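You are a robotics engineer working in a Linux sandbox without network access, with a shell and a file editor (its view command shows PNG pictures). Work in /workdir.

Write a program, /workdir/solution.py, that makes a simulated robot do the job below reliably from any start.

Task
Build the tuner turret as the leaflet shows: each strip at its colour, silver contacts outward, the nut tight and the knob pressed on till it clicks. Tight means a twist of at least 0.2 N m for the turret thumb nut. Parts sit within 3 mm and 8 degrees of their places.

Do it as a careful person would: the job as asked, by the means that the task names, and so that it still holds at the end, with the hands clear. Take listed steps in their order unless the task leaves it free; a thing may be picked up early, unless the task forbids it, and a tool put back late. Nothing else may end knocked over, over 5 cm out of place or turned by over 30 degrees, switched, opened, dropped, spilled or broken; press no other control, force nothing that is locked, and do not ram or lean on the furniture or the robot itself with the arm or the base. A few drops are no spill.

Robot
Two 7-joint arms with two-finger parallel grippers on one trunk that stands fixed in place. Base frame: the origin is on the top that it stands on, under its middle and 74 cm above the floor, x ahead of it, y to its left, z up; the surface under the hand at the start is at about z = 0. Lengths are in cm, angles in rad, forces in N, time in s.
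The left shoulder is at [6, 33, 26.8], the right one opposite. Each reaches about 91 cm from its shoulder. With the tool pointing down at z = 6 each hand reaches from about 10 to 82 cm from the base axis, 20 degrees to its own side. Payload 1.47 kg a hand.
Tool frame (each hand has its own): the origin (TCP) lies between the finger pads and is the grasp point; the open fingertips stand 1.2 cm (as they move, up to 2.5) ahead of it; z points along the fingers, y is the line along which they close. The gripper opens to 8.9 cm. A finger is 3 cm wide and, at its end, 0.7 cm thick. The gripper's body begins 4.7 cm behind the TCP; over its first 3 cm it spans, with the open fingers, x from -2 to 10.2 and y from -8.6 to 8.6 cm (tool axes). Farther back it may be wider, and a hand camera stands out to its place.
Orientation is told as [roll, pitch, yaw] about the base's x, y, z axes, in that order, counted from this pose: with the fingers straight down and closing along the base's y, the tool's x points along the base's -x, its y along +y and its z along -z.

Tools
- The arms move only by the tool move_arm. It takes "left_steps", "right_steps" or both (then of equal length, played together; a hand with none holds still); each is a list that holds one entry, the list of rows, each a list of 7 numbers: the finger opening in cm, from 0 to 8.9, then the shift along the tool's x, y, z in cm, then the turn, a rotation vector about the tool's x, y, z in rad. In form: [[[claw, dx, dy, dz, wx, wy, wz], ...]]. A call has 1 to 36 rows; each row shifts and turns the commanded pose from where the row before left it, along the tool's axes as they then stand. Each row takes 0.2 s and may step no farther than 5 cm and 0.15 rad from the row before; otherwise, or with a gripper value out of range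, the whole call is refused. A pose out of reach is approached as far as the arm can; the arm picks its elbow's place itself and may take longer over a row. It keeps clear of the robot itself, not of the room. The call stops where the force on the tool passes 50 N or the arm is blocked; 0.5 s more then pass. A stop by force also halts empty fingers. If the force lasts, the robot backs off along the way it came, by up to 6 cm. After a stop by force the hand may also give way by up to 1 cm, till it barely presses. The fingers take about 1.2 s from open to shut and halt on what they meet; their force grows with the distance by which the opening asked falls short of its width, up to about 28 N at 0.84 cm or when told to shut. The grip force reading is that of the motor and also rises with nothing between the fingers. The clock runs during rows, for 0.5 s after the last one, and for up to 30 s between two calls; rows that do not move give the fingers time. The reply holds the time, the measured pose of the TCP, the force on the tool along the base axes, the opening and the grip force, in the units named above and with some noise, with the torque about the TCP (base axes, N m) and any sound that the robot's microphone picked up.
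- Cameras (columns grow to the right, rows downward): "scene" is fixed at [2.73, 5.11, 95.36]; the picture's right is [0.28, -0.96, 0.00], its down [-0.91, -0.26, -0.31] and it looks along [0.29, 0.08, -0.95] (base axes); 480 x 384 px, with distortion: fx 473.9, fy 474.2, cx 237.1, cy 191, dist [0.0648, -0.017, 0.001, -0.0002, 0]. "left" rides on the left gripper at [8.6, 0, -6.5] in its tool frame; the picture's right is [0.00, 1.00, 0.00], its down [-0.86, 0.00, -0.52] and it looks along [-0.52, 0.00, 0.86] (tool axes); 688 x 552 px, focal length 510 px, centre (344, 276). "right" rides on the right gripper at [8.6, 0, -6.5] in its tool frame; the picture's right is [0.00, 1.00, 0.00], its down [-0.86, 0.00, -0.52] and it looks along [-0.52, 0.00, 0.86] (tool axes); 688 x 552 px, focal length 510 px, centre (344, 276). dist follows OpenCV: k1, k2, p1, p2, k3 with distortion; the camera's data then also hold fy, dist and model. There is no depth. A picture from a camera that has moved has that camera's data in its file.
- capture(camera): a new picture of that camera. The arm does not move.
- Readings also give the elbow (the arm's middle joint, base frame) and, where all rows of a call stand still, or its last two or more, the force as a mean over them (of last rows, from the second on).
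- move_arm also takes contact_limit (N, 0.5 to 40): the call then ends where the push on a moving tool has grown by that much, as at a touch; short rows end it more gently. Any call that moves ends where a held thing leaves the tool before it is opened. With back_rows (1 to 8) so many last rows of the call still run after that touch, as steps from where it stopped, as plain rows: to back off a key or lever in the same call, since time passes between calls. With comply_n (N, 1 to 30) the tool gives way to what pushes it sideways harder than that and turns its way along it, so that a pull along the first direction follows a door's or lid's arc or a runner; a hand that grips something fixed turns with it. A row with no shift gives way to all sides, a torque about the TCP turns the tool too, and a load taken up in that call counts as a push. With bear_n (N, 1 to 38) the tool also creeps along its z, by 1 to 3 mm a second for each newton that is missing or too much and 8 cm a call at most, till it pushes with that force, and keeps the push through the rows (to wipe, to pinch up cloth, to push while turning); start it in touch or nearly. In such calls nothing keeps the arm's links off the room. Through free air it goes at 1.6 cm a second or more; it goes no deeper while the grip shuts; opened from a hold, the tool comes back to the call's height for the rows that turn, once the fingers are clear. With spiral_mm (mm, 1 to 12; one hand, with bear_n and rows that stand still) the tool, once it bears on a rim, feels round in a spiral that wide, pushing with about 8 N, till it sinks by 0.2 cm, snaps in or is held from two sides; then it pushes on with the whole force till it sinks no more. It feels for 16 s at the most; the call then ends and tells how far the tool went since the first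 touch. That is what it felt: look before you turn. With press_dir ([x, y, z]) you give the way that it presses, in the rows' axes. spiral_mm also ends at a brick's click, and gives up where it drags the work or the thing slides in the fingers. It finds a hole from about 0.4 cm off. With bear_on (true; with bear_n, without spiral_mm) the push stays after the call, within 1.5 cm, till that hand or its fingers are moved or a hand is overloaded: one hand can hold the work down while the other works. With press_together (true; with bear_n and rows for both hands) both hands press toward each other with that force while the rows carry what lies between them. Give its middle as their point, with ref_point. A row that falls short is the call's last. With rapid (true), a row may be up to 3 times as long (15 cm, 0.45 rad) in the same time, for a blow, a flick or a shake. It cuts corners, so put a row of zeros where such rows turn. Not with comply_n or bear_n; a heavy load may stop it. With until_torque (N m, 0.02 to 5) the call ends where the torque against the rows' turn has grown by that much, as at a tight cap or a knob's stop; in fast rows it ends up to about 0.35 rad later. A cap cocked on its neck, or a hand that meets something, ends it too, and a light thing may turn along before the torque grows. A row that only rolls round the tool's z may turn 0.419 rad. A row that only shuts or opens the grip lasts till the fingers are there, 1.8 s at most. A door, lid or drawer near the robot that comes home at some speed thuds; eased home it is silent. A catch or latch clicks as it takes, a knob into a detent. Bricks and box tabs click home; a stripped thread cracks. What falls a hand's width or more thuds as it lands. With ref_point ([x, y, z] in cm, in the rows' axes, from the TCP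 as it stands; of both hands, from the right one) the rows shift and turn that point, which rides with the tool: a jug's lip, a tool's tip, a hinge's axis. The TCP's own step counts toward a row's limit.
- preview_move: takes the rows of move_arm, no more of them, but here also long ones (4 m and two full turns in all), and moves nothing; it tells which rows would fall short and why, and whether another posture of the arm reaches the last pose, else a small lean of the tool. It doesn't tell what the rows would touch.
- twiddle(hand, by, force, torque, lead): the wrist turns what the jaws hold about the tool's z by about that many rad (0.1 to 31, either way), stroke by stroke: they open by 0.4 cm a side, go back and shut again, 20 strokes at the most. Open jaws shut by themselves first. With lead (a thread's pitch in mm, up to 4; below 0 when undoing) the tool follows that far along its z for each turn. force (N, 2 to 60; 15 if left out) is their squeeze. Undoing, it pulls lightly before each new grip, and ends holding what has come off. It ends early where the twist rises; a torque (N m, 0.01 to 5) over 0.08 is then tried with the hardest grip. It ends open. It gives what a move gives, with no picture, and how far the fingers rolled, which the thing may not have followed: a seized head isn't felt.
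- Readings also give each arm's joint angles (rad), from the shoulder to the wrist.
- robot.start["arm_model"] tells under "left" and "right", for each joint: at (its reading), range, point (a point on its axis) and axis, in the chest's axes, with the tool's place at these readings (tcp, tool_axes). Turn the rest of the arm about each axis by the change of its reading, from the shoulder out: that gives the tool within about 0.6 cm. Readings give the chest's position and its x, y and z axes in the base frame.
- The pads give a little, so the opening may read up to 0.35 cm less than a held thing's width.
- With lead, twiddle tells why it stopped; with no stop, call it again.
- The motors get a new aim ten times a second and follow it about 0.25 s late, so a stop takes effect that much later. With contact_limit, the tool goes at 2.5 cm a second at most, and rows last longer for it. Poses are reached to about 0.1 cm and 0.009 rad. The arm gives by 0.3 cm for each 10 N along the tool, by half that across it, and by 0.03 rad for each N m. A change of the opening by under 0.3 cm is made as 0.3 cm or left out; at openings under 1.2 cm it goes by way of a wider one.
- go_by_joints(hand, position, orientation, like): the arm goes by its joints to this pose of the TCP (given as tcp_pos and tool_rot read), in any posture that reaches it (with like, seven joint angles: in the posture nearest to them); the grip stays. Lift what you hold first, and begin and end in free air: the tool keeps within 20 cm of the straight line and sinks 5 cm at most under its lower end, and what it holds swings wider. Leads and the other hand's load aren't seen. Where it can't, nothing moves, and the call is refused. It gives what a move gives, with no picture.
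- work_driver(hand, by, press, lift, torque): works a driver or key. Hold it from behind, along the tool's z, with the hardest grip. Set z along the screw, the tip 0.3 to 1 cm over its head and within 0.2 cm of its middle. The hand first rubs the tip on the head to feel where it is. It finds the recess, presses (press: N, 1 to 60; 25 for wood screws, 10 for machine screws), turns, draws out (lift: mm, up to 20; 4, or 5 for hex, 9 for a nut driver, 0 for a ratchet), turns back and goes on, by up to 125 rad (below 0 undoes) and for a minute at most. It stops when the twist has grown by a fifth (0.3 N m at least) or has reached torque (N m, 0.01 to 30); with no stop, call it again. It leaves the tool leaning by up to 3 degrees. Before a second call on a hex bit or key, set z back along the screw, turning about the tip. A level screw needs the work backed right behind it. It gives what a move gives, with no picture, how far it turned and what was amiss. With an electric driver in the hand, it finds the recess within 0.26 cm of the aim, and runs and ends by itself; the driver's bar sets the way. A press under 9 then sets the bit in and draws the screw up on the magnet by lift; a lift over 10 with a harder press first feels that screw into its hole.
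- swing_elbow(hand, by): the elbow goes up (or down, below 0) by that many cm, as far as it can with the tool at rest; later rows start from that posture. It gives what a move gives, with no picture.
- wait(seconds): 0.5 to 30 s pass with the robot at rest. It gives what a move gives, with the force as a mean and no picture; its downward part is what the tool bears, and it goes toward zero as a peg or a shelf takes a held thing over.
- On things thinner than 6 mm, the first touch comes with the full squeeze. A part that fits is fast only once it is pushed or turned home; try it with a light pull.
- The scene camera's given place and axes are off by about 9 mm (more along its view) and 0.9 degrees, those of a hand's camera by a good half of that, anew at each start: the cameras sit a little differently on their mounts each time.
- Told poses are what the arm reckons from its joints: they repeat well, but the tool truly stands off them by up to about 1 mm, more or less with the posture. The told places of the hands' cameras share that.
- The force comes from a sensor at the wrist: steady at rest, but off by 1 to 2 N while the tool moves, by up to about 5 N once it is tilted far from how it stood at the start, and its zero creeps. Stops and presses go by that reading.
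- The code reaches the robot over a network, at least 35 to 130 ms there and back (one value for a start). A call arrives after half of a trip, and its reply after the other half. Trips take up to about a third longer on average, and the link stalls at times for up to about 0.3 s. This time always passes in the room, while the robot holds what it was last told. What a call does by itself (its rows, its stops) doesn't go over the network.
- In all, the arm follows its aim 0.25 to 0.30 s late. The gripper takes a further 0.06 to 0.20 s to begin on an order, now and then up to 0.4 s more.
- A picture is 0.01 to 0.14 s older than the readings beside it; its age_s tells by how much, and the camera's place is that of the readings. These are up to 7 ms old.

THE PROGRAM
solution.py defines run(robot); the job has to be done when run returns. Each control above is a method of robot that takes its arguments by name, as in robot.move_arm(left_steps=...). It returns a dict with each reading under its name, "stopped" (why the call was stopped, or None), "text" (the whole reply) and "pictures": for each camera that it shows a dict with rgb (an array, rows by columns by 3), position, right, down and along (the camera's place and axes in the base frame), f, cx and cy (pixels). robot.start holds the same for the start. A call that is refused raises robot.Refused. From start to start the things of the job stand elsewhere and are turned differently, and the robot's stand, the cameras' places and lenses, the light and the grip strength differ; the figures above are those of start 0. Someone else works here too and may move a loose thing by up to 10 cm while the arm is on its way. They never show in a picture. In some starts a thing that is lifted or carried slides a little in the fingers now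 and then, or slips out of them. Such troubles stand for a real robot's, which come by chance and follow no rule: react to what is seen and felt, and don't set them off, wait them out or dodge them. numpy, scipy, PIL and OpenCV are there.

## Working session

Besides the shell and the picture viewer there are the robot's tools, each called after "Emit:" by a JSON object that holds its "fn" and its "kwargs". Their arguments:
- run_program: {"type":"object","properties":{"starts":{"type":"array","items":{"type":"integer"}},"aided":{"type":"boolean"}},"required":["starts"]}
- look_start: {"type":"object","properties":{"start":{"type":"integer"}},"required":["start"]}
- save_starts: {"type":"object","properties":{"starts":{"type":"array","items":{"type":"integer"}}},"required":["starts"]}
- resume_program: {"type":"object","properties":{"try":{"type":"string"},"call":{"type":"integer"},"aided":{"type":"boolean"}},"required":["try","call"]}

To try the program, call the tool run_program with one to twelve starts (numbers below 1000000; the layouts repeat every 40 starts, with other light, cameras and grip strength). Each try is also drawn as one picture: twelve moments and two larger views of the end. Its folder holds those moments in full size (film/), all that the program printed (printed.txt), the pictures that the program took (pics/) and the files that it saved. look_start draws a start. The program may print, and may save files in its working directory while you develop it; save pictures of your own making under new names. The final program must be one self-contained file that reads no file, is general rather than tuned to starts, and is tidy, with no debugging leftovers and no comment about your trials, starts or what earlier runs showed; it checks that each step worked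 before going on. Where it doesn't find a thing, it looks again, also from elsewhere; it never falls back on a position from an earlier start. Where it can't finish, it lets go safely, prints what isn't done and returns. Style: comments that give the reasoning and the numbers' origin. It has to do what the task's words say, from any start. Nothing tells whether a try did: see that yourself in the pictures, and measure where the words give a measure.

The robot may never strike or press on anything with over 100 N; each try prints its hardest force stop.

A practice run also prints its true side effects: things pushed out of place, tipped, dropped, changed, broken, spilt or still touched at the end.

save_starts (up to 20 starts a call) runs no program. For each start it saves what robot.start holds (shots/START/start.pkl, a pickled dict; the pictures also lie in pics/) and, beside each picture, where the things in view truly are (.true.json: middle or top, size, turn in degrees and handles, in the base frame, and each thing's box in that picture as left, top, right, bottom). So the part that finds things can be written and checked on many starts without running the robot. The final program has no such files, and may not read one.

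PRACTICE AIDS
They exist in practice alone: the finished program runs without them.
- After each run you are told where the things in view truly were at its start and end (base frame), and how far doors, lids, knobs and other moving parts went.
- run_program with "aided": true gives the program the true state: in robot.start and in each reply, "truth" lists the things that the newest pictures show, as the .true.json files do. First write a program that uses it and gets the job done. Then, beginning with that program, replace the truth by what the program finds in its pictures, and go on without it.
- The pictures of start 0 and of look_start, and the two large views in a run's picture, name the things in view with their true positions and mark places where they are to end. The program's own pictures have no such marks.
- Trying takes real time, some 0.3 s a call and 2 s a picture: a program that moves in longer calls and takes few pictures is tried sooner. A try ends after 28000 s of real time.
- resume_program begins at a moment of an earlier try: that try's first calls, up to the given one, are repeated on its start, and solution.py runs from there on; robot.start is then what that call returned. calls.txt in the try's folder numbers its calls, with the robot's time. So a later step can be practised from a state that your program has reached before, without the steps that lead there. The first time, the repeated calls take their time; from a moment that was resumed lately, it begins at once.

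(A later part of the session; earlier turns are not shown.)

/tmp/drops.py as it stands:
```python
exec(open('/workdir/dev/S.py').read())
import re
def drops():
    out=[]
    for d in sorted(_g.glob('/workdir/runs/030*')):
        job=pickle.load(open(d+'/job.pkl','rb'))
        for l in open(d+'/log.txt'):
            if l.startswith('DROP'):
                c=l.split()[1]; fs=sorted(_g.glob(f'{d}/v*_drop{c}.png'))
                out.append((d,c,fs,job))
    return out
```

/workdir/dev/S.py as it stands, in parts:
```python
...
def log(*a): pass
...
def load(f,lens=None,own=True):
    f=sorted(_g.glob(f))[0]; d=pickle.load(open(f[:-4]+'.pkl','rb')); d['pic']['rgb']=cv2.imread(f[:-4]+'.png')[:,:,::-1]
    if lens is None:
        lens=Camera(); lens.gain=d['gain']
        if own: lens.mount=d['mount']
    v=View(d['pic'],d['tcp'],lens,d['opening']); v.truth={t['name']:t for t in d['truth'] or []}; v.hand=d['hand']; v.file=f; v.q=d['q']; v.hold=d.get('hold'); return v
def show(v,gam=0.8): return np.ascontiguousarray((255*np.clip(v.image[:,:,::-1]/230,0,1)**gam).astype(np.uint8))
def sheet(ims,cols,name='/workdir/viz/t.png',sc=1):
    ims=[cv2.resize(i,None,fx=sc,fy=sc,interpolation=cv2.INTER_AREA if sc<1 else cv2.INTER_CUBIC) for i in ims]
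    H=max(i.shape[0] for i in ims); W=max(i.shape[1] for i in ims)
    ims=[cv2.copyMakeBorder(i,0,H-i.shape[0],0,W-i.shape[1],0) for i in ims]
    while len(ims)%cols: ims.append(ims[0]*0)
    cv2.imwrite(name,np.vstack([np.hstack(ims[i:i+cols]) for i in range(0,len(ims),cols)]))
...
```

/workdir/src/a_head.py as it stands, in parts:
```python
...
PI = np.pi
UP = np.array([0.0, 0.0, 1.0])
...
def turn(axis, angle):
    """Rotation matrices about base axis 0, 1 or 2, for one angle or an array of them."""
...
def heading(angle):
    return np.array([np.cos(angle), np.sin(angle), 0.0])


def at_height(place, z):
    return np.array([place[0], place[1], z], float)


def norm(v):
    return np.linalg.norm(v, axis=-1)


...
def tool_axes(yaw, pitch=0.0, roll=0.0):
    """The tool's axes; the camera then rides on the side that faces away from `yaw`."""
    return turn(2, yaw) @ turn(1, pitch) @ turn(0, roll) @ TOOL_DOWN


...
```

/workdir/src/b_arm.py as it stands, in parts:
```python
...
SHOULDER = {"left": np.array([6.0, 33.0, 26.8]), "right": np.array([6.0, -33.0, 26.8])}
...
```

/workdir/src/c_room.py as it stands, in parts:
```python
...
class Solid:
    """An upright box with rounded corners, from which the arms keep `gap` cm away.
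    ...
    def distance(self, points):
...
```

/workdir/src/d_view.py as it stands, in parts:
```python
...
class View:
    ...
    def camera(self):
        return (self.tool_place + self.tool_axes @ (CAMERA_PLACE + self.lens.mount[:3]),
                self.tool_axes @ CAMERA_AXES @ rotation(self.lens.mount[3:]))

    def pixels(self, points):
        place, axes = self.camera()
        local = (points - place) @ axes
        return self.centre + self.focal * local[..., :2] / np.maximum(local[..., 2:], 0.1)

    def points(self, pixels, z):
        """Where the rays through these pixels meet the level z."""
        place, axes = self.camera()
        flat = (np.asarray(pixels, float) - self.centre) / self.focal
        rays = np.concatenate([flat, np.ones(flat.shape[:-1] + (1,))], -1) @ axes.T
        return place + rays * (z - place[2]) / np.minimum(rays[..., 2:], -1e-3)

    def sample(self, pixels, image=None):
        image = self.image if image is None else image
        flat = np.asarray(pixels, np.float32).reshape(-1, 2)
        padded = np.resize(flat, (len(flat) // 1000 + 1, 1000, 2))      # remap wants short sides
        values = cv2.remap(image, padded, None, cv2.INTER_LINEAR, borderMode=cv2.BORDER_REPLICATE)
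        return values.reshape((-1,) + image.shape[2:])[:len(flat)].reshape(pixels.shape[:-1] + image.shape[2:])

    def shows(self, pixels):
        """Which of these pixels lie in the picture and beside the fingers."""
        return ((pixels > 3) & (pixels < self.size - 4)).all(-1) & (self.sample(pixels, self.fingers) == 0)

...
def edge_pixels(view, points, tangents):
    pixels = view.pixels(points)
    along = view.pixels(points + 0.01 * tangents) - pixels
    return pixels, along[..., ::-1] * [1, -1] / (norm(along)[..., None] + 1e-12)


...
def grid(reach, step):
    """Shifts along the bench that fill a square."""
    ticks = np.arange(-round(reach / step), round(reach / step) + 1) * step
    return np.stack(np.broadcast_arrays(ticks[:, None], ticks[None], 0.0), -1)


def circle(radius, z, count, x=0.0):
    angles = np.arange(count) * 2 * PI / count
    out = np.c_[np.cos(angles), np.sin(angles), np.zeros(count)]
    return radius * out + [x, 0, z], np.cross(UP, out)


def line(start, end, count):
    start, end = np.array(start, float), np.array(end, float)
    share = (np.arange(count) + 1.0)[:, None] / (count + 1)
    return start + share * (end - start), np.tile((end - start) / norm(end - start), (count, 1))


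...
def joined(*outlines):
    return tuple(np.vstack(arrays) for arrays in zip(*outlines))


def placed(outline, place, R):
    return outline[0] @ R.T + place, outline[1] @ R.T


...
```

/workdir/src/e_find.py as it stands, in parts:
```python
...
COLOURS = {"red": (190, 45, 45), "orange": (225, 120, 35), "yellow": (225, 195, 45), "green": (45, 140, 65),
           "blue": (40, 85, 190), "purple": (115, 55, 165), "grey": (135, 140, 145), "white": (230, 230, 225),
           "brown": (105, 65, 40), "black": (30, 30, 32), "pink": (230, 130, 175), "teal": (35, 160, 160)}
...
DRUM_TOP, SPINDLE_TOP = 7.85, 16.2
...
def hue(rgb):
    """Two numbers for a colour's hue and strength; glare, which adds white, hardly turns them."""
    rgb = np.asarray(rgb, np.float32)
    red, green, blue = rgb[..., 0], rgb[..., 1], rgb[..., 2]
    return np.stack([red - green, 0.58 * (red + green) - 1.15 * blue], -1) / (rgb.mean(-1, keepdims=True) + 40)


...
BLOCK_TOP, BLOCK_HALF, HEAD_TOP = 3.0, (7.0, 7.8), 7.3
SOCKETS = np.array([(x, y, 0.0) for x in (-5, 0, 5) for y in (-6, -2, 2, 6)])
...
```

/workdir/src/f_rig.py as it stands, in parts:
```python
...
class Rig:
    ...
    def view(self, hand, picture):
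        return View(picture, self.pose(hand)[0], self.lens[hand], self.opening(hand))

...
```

```bash
cd /workdir && cat > /tmp/est.py <<'EOF'
exec(open('/tmp/drops.py').read())
from scipy.ndimage import maximum_filter
GROUNDS=[(100,118,99),(165,128,86),(70,57,34),(185,177,155)]
LIGHT=np.array([1.05,1.0,0.93])
SHADE,GLARE=np.array(list(product(np.geomspace(0.3,1.2,7),(0,10,22,36,54,78)))).T[...,None]
def likeness(view,name):
    def traits(rgb): return np.concatenate([hue(rgb)/0.05,np.log(rgb.mean(-1,keepdims=True)+20)/0.15],-1).astype(np.float32)
    seen=traits(view.image)
    def misfit(colour,gloss):
        shades=traits(SHADE*colour+gloss*GLARE*LIGHT); cost=(np.log(SHADE/0.8)/0.6)**2+(GLARE/50)**2
        return ((shades**2).sum(1)+cost[:,0].astype(np.float32)-2*seen@shades.T).min(-1)+(seen**2).sum(-1)
    other=np.minimum(np.min([misfit(c,0.4) for c in GROUNDS],0),14)
    L=(1/(1+np.exp(np.clip((misfit(COLOURS[name]*LIGHT,1)-other)/2,-20,20)))).astype(np.float32)*(view.fingers==0)
    L[[0,-1]]=L[:,[0,-1]]=0
    return L
STRIP_BOXES=np.array([(-0.6,-0.6,2.0, 0.6,0.6,3.4, 1),(-0.1,-0.6,1.4,0.6,0.6,2.0,1),(0.3,-0.6,-2.6,0.6,0.6,1.4,1),(-0.1,-0.57,-3.38,0.55,0.57,-2.6,1),
   (-0.05,-0.21,-2.6,0.3,0.21,1.4,0)])
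CLOUD=np.random.default_rng(0).uniform(-1,1,(500,3))*[1.15,1.15,3.9]
def box_edges(low,high):
    corners=[np.where(c,high,low) for c in product((0,1),repeat=3)]
    return joined(*(line(a,b,int(norm(b-a)/0.4)) for a in corners for b in corners if (b>a).sum()==1 and (b>=a).all()))
CONTACTS=np.linspace(-2.25,0.65,6)
EDG=joined(*(box_edges(b[:3],b[3:6]) for b in STRIP_BOXES[:4]),*(line((0.1,y,-2.6),(0.1,y,1.4),12) for y in(-0.22,0.22)),
   *(placed(circle(0.12,0,4),[0.66,0,z],turn(1,PI/2)) for z in CONTACTS))
def cast(points,sight,shrink=0.0):
    ends=(STRIP_BOXES[:,:6].reshape(-1,2,3)+[[shrink],[-shrink]]-points[:,None,None])/(sight+1e-9)
    enter,leave=ends.min(2).max(-1),ends.max(2).min(-1)
    return np.where(enter<leave,enter,99)
def axes_of(p,side): return turn(2,p[...,3])@turn(1,p[...,4])@turn(2,side*PI/2)
def scores(views,maps,poses,side,edge=0,parts=False):
    mean=poses.mean(0); RT=axes_of(poses,side).swapaxes(1,2); pts=CLOUD@RT+poses[:,None,:3]; tot=0; et=0
    for v,L in zip(views,maps):
        sight=(mean[:3]-v.camera()[0])@axes_of(mean,side); enter=cast(CLOUD,sight)
        want=STRIP_BOXES[enter.argmin(1),6]*(enter.min(1)<99); want=(want-want.mean())/want.var()/len(want)
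        tot=tot+v.sample(v.pixels(pts),L)@want
        if edge:
            free=cast(EDG[0],sight,0.04).min(1)>0
            px,n=edge_pixels(v,EDG[0][free]@RT+poses[:,None,:3],EDG[1][free]@RT)
            slope=norm(v.sample(px+n)-v.sample(px-n)); et=et+(v.shows(px)*slope/(slope+15)).mean(1)
    if parts: return tot[0]/len(views),et[0]/len(views)
    return (tot+edge*et)/len(views)
DIRS=np.array([np.sin(t)*heading(y)+np.cos(t)*UP for t in np.radians([0,12,24,36,48,60,70,80,90,102,114]) for y in np.linspace(0,2*PI,int(60*np.sin(t))+1,endpoint=False)])
def coarse(views,maps,near,solids,dil=0.2,pw=0.5,comb=0.4,npk=80,n=8):
    cells=grid(16,0.3)[:,:,None]+at_height(near,0)+np.arange(0.3,9.6,0.3)[:,None]*UP
    def ridge(v,L,r,d):
        cm=v.focal/norm(v.camera()[0]-at_height(near,2)); A=cv2.GaussianBlur(L,(0,0),r*cm)
        if d: n=2*int(d*cm)+1; A=cv2.dilate(A,cv2.getStructuringElement(cv2.MORPH_ELLIPSE,(n,n)))
        n=2*int((0.9+d+r)*cm)+1
        return cv2.morphologyEx(A,cv2.MORPH_TOPHAT,np.ones((n,n)))**pw
    blobs=[ridge(v,L,0.3,0) for v,L in zip(views,maps)]; bars=[ridge(v,L,0.1,dil) for v,L in zip(views,maps)]
    def value(P,Bs):
        a=np.array([v.sample(v.pixels(P),B) for v,B in zip(views,Bs)]); return a.mean(0)*(1-comb)+comb*a.min(0)
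    V=value(cells,blobs); peak=(V==maximum_filter(V,3))&(V>0.1)
    P=cells[peak][np.argsort(-V[peak])]; P=P[np.min([s.distance(P) for s in solids],0)>0][:npk]
    heads=(P[:,None]+np.array([-0.4,0,0.4])[:,None]*UP).reshape(-1,3)
    pts=heads[:,None,None]-DIRS[:,None]*np.linspace(0,5.6,10)[:,None]
    depth=np.minimum(pts[...,2],np.min([s.distance(pts) for s in solids],0))
    s=(value(pts,bars)*(depth>0.1)).mean(-1)
    mids=heads[:,None]-2.7*DIRS; out=[]
    for _ in range(n):
        i,j=np.unravel_index(s.argmax(),s.shape)
        if s[i,j]<=0: break
        out.append((s[i,j],mids[i,j],DIRS[j])); s[norm(mids-mids[i,j])<1.2]=0
    return out
def estimate(views,name,near,solids,first=None):
    maps=[likeness(v,name) for v in views]
    rng=np.random.default_rng(0); tries=[]
    C=first or coarse(views,maps,near,solids)
    for s,mid,along in C:
        for u in (along,-along):
            for side in range(4): tries.append([0,side,np.r_[mid,np.arctan2(u[1],u[0]),np.arccos(u[2])]])
    for spread,count,edge in ((0.35,64,0),(0.25,32,0),(0.18,20,0.5),(0.14,12,1),(0.1,8,1.5),(0.07,6,2),(0.05,4,2),(0.03,4,2)):
        tries=tries[:count]
        for t in tries:
            poses=t[2]+spread*rng.normal(size=(120,5))*[1,1,1.5,0.3/max(abs(np.sin(t[2][4])),0.15),0.4]
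            s=scores(views,maps,poses,t[1],edge); t[2]=poses[np.argsort(-s)[:6]].mean(0); t[0]=scores(views,maps,t[2][None],t[1],edge)[0]
        tries.sort(key=lambda t:-t[0])
    return tries,C,scores(views,maps,tries[0][2][None],tries[0][1],1,True)
def wire(p,side): return EDG[0]@axes_of(p,side).T+p[:3]
def solids_of(job):
    b,d=job['block'],job['drum']
    return [Solid(b,BLOCK_TOP,half=BLOCK_HALF,yaw=b[2]),Solid(d,DRUM_TOP+0.3,radius=4.4),Solid(d,1.35,half=(6.8,6.8),yaw=d[2]),Solid(SHOULDER['left'],20,radius=6.5),Solid(SHOULDER['right'],20,radius=6.5),Solid((0,0),20,radius=5)]
EOF
python /tmp/a.py 2>&1 | sed 's/np.float64//g'
```

```text
74 yellow coarse [0.2, 1.5, 1.5, 2.7, 1.5, 3.3, 2.6, 2.4] score 1.93 (0.62 0.65) next 0.00 side 3/f err [-0.01 -0.1   0.08] tilt 92/90  4.2s
74 blue coarse [0.4, 2.4, 2.5, 2.8, 2.7, 1.6, 2.6, 3.2] score 2.05 (0.77 0.64) next 1.60 side 3/f err [-0.09 -0.07  0.03] tilt 90/90  4.4s
74 brown coarse [0.2, 1.3, 18.4, 17.5, 17.1, 7.8, 17.6, 16.6] score 1.71 (0.48 0.62) next 1.71 side 2/0 err [-0.02  0.02 -0.5 ] tilt 84/90  4.2s
75 red coarse [0.7, 18.0, 18.1, 1.9, 1.6, 1.0, 2.7, 2.4] score 1.45 (0.42 0.52) next 1.36 side 3/None err [-0.25  0.3   0.17] tilt 9/0  3.3s
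75 yellow coarse [0.8, 2.2, 2.9, 1.6, 1.7, 3.4, 3.0, 3.2] score 1.92 (0.56 0.68) next 1.75 side 2/2 err [ 0.04 -0.06  0.  ] tilt 85/86  3.3s
75 blue coarse [0.5, 1.5, 2.6, 2.2, 2.9, 3.6, 3.1, 3.5] score 2.28 (0.80 0.74) next 2.10 side 2/2 err [ 0.13  0.03 -0.11] tilt 85/85  3.4s
75 brown coarse [13.7, 13.9, 15.3, 14.7, 14.7, 12.8, 16.0, 0.4] score 1.41 (0.31 0.55) next 1.39 side 0/0 err [-0.06  0.13  0.07] tilt 92/90  3.8s
75 pink coarse [0.2, 1.4, 2.3, 2.4, 3.5, 3.3, 3.6, 3.1] score 2.30 (0.85 0.72) next 2.07 side 2/2 err [ 0.08  0.08 -0.09] tilt 86/86  3.3s
76 orange coarse [0.7, 1.4, 3.1, 2.3, 2.9, 1.9, 3.1, 2.4] score 1.91 (0.56 0.67) next 1.86 side 0/0 err [0.05 0.03 0.04] tilt 93/90  3.7s
76 green coarse [0.4, 1.2, 3.5, 4.2, 2.7, 3.7, 2.8, 3.0] score 1.82 (0.50 0.66) next 1.74 side 0/0 err [0.16 0.02 0.07] tilt 93/90  3.3s
76 purple coarse [0.7, 1.1, 4.1, 2.7, 3.4, 2.5, 2.6, 3.5] score 2.12 (0.78 0.67) next 1.85 side 0/0 err [0.2  0.08 0.08] tilt 89/90  3.5s
76 white coarse [0.6, 1.6, 1.8, 1.5, 11.5, 12.7, 13.1, 14.0] score 2.01 (0.49 0.76) next 0.00 side 3/f err [-0.08  0.05  0.02] tilt 90/90  3.7s
76 black coarse [0.4, 1.6, 2.4, 2.8, 4.4, 3.1, 3.6, 1.4] score 1.72 (0.41 0.66) next 1.48 side 3/f err [ 0.2   0.17 -0.15] tilt 88/90  3.7s
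77 red coarse [0.5, 1.3, 1.6, 2.4, 1.4, 6.5, 5.9, 2.4] score 1.75 (0.59 0.58) next 1.58 side 0/0 err [ 0.06 -0.1  -0.01] tilt 87/90  3.7s
77 blue coarse [0.5, 2.0, 1.8, 1.8, 3.1, 3.5, 2.8, 4.3] score 2.06 (0.83 0.61) next 2.01 side 2/2 err [-0.16 -0.18 -0.01] tilt 81/86  3.4s
77 grey coarse [0.8, 3.2, 2.3, 3.1, 3.0, 17.7, 18.3, 2.6] score 1.53 (0.48 0.52) next 1.27 side 1/f err [-0.09 -0.09  0.12] tilt 88/90  3.7s
77 brown coarse [8.6, 7.6, 12.8, 8.7, 13.1, 8.2, 10.7, 0.4] score 1.44 (0.35 0.55) next 1.32 side 2/f err [-1.55 -8.   -3.57] tilt 85/90  3.8s
77 pink coarse [0.5, 1.7, 1.4, 1.7, 2.5, 2.8, 1.7, 3.6] score 2.35 (0.85 0.75) next 2.05 side 0/0 err [ 0.02  0.07 -0.01] tilt 89/90  3.8s
79 red coarse [0.4, 0.8, 2.8, 1.7, 4.7, 3.1, 2.8, 1.9] score 1.64 (0.57 0.53) next 1.62 side 2/2 err [ 0.16  0.09 -0.32] tilt 71/70  3.7s
79 yellow coarse [0.6, 0.8, 1.7, 16.0, 1.9, 2.5, 3.6, 15.9] score 2.12 (0.77 0.68) next 1.80 side 0/0 err [-0.04 -0.01 -0.01] tilt 90/90  3.3s
79 blue coarse [0.3, 1.1, 1.2, 1.7, 2.4, 2.9, 2.6, 3.3] score 2.18 (0.83 0.67) next 2.04 side 2/2 err [ 0.04 -0.11  0.02] tilt 75/75  3.6s
79 grey coarse [0.7, 19.3, 19.1, 18.7, 20.0, 16.5, 19.0, 14.1] score 1.90 (0.59 0.66) next 1.47 side 3/f err [0.01 0.01 0.07] tilt 90/90  3.9s
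79 brown coarse [0.4, 11.3, 1.5, 12.8, 11.1, 15.2, 7.0, 9.3] score 1.60 (0.41 0.60) next 1.40 side 1/f err [ 0.01 -0.13  0.13] tilt 95/90  3.8s
79 pink coarse [0.6, 2.1, 1.5, 2.1, 3.0, 3.8, 3.2, 2.9] score 2.38 (0.88 0.75) next 1.80 side 1/f err [-0.18 -0.15  0.01] tilt 91/90  3.5s
80 blue coarse [0.7, 1.3, 3.3, 3.2, 1.9, 2.6, 2.0, 3.0] score 2.14 (0.74 0.70) next 1.79 side 0/0 err [-0.05 -0.01  0.04] tilt 91/90  3.4s
80 grey coarse [0.7, 1.1, 1.6, 2.6, 2.9, 2.9, 2.6, 2.1] score 1.86 (0.57 0.65) next 1.53 side 1/f err [-0.1  -0.13  0.14] tilt 91/90  3.7s
80 brown coarse [0.4, 14.1, 1.2, 13.3, 15.3, 1.6, 16.4, 6.5] score 1.69 (0.40 0.64) next 1.62 side 2/2 err [-0.06  0.08 -0.4 ] tilt 34/35  3.9s
80 pink coarse [0.7, 0.7, 1.2, 3.3, 2.1, 1.7, 1.9, 11.3] score 1.89 (0.70 0.60) next 1.85 side 3/None err [-0.15  0.06 -0.04] tilt 3/0  3.2s
81 green coarse [0.7, 1.8, 3.3, 2.7, 3.4, 1.5, 3.0, 1.9] score 2.21 (0.76 0.73) next 1.89 side 2/2 err [ 0.26 -0.02 -0.16] tilt 86/86  3.4s
81 white coarse [0.4, 1.3, 2.2, 17.8, 17.9, 17.1, 18.6, 15.7] score 2.05 (0.49 0.78) next 1.77 side 0/0 err [ 0.23  0.13 -0.12] tilt 91/90  3.9s
81 teal coarse [0.5, 1.5, 1.6, 1.7, 2.8, 1.8, 1.2, 3.9] score 2.30 (0.86 0.72) next 1.86 side 1/f err [ 0.25  0.04 -0.1 ] tilt 62/63  3.3s
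82 orange coarse [0.8, 2.3, 1.3, 1.3, 1.3, 1.2, 2.3, 2.1] score 1.91 (0.72 0.59) next 1.62 side 2/2 err [-0.    0.01 -0.19] tilt 31/31  3.8s
82 white coarse [0.4, 1.7, 1.3, 13.4, 14.4, 11.4, 13.7, 11.9] score 2.05 (0.57 0.74) next 1.80 side 2/2 err [-0.02 -0.08 -0.04] tilt 85/86  4.5s
82 black coarse [1.3, 1.1, 0.3, 12.5, 8.9, 10.1, 2.5, 7.3] score 1.79 (0.53 0.63) next 1.44 side 0/0 err [0.05 0.09 0.03] tilt 90/90  4.1s
```

```bash
cd /workdir && cat src/b_arm.py; ls runs/031_start89 | head -8; ls runs/031_start89/film; ls runs/031_start89 | grep purple; grep -n "" runs/031_start89/calls.txt | sed -n 268,282p | cut -c1-150
```

```text
# ---------------------------------------------------------------------------------------------
# The arms: kinematics and shape. The lengths are those of robot.start["arm_model"]. The arms
# are mirror images; one chain serves both if the left one's joints 1, 3, 5 and 7 change their sign.
# ---------------------------------------------------------------------------------------------

SHOULDER = {"left": np.array([6.0, 33.0, 26.8]), "right": np.array([6.0, -33.0, 26.8])}
SIGN = {"left": np.array([-1, 1, -1, 1, -1, 1, -1]), "right": np.ones(7)}
UPPER_ARM = np.array([5.25, 0.0, 29.3])
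FOREARM = np.array([-7.75, 0.0, 34.25])
WRIST = np.array([-7.6, 0.0, 24.7])
FLANGE = np.diag([-1.0, -1.0, 1.0])
JOINT_LOW = np.array([-3.054, -2.025, -3.054, -0.052, -3.054, -1.658, -3.054])
JOINT_HIGH = np.array([3.054, 2.059, 3.054, 3.159, 3.054, 3.107, 3.054])


def link_frames(hand, q):
    """Origins (n, 7, 3) and axes (n, 7, 3, 3) of links 1 to 6 and of the tool, for n postures."""
    q = np.atleast_2d(q)
    axes, R = [], np.eye(3)
    for joint in range(7):
        R = R @ turn(1 if joint % 2 else 2, q[:, joint])
        axes.append(R)
    shoulder = np.broadcast_to(SHOULDER[hand], (len(q), 3))
    elbow = shoulder + axes[2] @ UPPER_ARM
    wrist = elbow + axes[3] @ FOREARM
    axes[6] = axes[6] @ FLANGE
    origins = [shoulder, shoulder, shoulder, elbow, wrist, wrist, wrist + axes[5] @ WRIST]
    return np.stack(origins, 1), np.stack(axes, 1)


def tool_pose(hand, q):
    origins, axes = link_frames(hand, q)
    return origins[0, 6], axes[0, 6]


def postures(hand, place, R, rolls):
    """All postures that reach a tool pose with the last joint at one of the angles `rolls`."""
    R6 = R @ FLANGE @ turn(2, -rolls)
    reach = place - R6 @ WRIST - SHOULDER[hand]
    a, b = norm(UPPER_ARM), norm(FOREARM)
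    bend = (norm(reach) ** 2 - a * a - b * b) / (2 * a * b)
    ok = np.abs(bend) < 1
    R6, reach, rolls = R6[ok], reach[ok], rolls[ok]
    q4 = np.arccos(bend[ok]) + np.arctan2(UPPER_ARM[0], UPPER_ARM[2]) - np.arctan2(FOREARM[0], FOREARM[2])
    # The elbow may swivel round the line from shoulder to wrist. Joint 5's axis has to stand
    # square to joint 6's, which leaves two places on that circle.
    line = turn(1, -q4) @ UPPER_ARM + FOREARM
    line /= norm(line)[:, None]
    u = reach / norm(reach)[:, None]
    across = R6[:, :, 1] - u * (R6[:, :, 1] * u).sum(1, keepdims=True)
    cosine = -line[:, 2] * (R6[:, :, 1] * u).sum(1) / (line[:, 0] * norm(across) + 1e-12)
    across /= norm(across)[:, None] + 1e-12
    ok = np.abs(cosine) < 1
    sine = np.sqrt(np.clip(1 - cosine ** 2, 0, 1))
    found = []
    for side in (1, -1):
        v = cosine[:, None] * across + side * sine[:, None] * np.cross(u, across)
        z = line[:, 2:] * u + line[:, :1] * v
        x = line[:, :1] * u - line[:, 2:] * v
        R4 = np.stack([x, np.cross(z, x), z], 2)
        W = R4.transpose(0, 2, 1) @ R6
        q5, q6 = np.arctan2(-W[:, 0, 1], W[:, 1, 1]), np.arctan2(-W[:, 2, 0], W[:, 2, 2])
        S = R4 @ turn(1, -q4)
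        for s in (1, -1):
            found.append(np.stack([np.arctan2(s * S[:, 1, 2], s * S[:, 0, 2]),
                                   s * np.arccos(np.clip(S[:, 2, 2], -1, 1)),
                                   np.arctan2(s * S[:, 2, 1], -s * S[:, 2, 0]), q4, q5, q6, rolls], 1)[ok])
    q = np.vstack(found)
    return q[((q > JOINT_LOW) & (q < JOINT_HIGH)).all(1)]


def _balls(link, *pieces):
    """Rows of (link, x, y, z, radius) that fill the capsules (start, end, radius) of one link."""
    rows = []
    for start, end, radius in pieces:
        n = int(np.ceil(norm(np.subtract(end, start)) / (0.8 * radius))) + 1
        rows += [(link, *p, radius) for p in np.linspace(start, end, n)]
    return rows


# The left arm's links as balls in each link's own frame, measured in the cameras' pictures.
ARM_BALLS = np.array(
    _balls(0, ((0, 0, -12), (0, 0, 0), 4.9), ((0, -3.7, 0), (0, -7.5, 0), 5.2))
    + _balls(1, ((0, -7.5, 4), (0, -7.5, 11), 5.0), ((0, -3.7, 11.5), (0, 0, 12), 5.2))
    + _balls(2, ((0, 0, 16), (5.25, 0, 29.3), 4.9), ((5.25, 4, 29.3), (5.25, 8, 29.3), 4.8))
    + _balls(3, ((-2.5, 8, 3.2), (-7.75, 7.5, 9.7), 4.6), ((-7.75, 3.7, 10.2), (-7.75, 0, 10.7), 4.7),
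             ((-7.75, 0, 14.7), (-7.75, 0, 18.7), 4.5))
    + _balls(4, ((0, 0, -11.5), (0, 0, -11.5), 4.4), ((0, 3.5, -9), (0, 6.5, -5.5), 3.3),
             ((0, 6, -2.7), (0, 6, -2.7), 3.5), ((0, -1, 0), (0, 5, 0), 4.3))
    + _balls(5, ((-3.8, 0, 0), (-7.6, 0, 0), 4.4), ((-7.6, 0, 3.2), (-7.6, 0, 9.5), 4.2)))


def hand_balls(opening):
    """Rows of (x, y, z, radius) in the tool's frame: housing, knuckles, fingers and camera."""
    w = opening / 2
    rows = [(-3.8, 0, -11, 2.2), (8.9, 0, -6.9, 2.3), (6, 0, -9.7, 1.5)]
    for s in (1, -1):
        rows += [(0, 2 * s, -13, 3.3), (0, 2.6 * s, -9.5, 3.0), (0, s * (w / 2 + 3), -7, 2.3),
                 (0, s * (w + 2.3), -4.3, 2.3), (0, s * (w + 0.7), -1.5, 1.7), (0, s * (w + 0.4), 0.9, 1.6)]
    return np.array(rows)


def arm_balls(hand, q, tool_balls):
    """Centres (n, m, 3), radii (m) and link numbers (m) of the arm with this outline of its tool."""
    balls = np.vstack([ARM_BALLS * [1, 1, 1 if hand == "left" else -1, 1, 1], np.c_[np.full(len(tool_balls), 6), tool_balls]])
    link = balls[:, 0].astype(int)
    origins, axes = link_frames(hand, q)
    return origins[:, link] + np.einsum("nmij,mj->nmi", axes[:, link], balls[:, 1:4]), balls[:, 4], link
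calls.txt
film
film.png
log.txt
pics
printed.txt
solution.py
v001_right_survey.pkl
00_0s.png
01_24s.png
02_48s.png
03_71s.png
04_95s.png
05_119s.png
06_163s.png
07_203s.png
08_252s.png
09_316s.png
10_391s.png
11_467s.png
v031_left_purple.pkl
v031_left_purple.png
v032_left_purple.pkl
v032_left_purple.png
v033_left_purple.pkl
v033_left_purple.png
v034_left_purple.pkl
v034_left_purple.png
v035_left_purple.pkl
v035_left_purple.png
v036_left_purple.pkl
v036_left_purple.png
v037_left_purple.pkl
v037_left_purple.png
v038_left_purple.pkl
v038_left_purple.png
v039_left_purple.pkl
v039_left_purple.png
v040_left_purple.pkl
v040_left_purple.png
v041_left_purple.pkl
v041_left_purple.png
v042_left_purple.pkl
v042_left_purple.png
v043_left_purple.pkl
v043_left_purple.png
v044_left_purple.pkl
v044_left_purple.png
v045_left_purple.pkl
v045_left_purple.png
v046_left_purple.pkl
v046_left_purple.png
268:268 376.6 s move_arm
269:269 377.9 s wait
270:270 378.0 s capture
271:271 378.9 s move_arm
272:272 381.1 s move_arm
273:273 382.6 s go_by_joints
274:274 384.2 s go_by_joints
275:275 385.8 s go_by_joints
276:276 386.9 s wait
277:277 387.0 s capture
278:278 389.3 s move_arm
279:279 390.9 s go_by_joints
280:280 392.4 s go_by_joints
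281:281 394.0 s go_by_joints
282:282 395.3 s move_arm
```

```bash
cd /workdir && cat > /tmp/a2.py <<'EOF'
exec(open('/workdir/dev/S.py').read())
v=load('/workdir/runs/031_start89/v032*.png'); w=load('/workdir/runs/031_start89/v031*.png')
out=[]
for v in (v,w):
    im=show(v,0.45); print(v.opening)
    o=v.opening/2; tip=2.5
    for y in (0,0.7,1.5):
        P=np.array([(1.5,s*(o+y),z) for s in(1,-1) for z in np.arange(tip,-4,-0.5)])
        for p in v.pixels(v.tool_place+P@v.tool_axes.T): cv2.circle(im,tuple(np.round(p).astype(int)),1,(0,255,255),-1)
    out.append(im[200:,130:560])
sheet(out,2,sc=2)
EOF
python /tmp/a2.py
```

```text
8.87
3.01
```

View /workdir/viz/t.png

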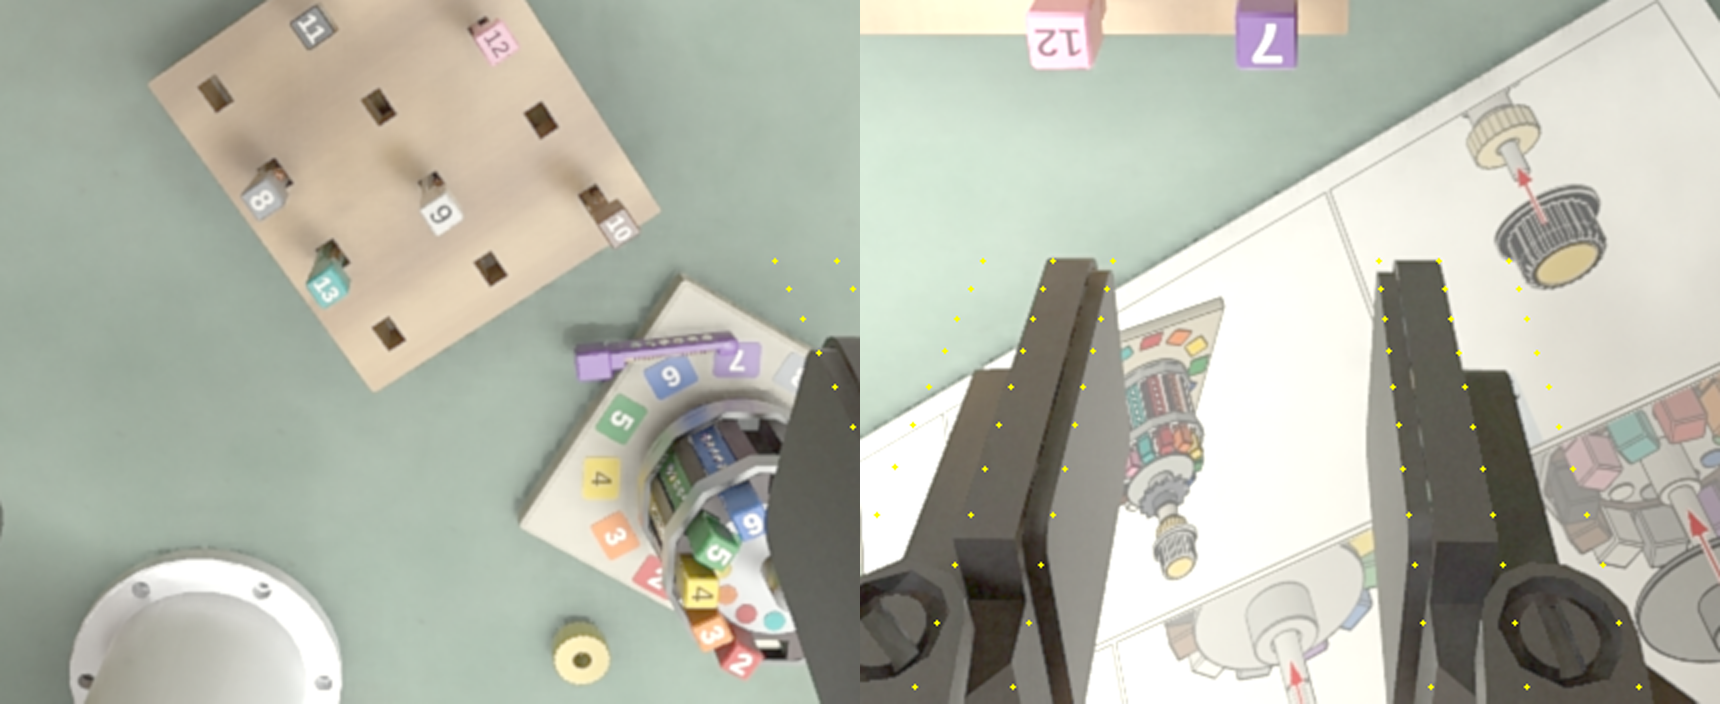

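```bash
cd /workdir && cat > /tmp/b.py <<'EOF'
exec(open('/tmp/drops.py').read())
# where are the holes, relative to the heads' nominal places?
acc=[]
for d in sorted(_g.glob('/workdir/runs/030*')):
    job=pickle.load(open(d+'/job.pkl','rb')); b=job['block']; R=turn(2,b[2]); cen=at_height(b,3)
    for f in sorted(_g.glob(d+'/v*_dropteal.png'))+sorted(_g.glob(d+'/v*_droppink.png')):
        v=load(f)
        for s in SOCKETS[job['sockets'][:9]]:
            G=(grid(1.2,0.02)+s)@R.T+cen; px=v.pixels(G)
            if v.shows(px).all():
                im=v.sample(px)[...,1]; m=im<0.6*np.median(im)
                if 0.12<m.mean()<0.3 and not(m[0].any() or m[-1].any() or m[:,0].any() or m[:,-1].any()):
                    i,j=np.nonzero(m); acc.append([(i.mean()-60)*.02,(j.mean()-60)*.02,i.std()*.02*12**.5,j.std()*.02*12**.5])
acc=np.array(acc); print(len(acc),np.median(acc,0),acc.std(0))
EOF
python /tmp/b.py; cat dev/sub.py
```

```text
134 [0.24 0.06 0.86 1.26] [0.2  0.08 0.04 0.04]
def sub(p,*pairs):
    p='/workdir/'+p; s=open(p).read()
    for a,b in pairs:
        assert s.count(a)==1,(p,s.count(a),a); s=s.replace(a,b)
    open(p,'w').write(s)
def cut(p,a,b,new):
    p='/workdir/'+p; s=open(p).read(); i=s.index(a); j=s.index(b,i) if b else len(s)
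    open(p,'w').write(s[:i]+new+s[j:])
```

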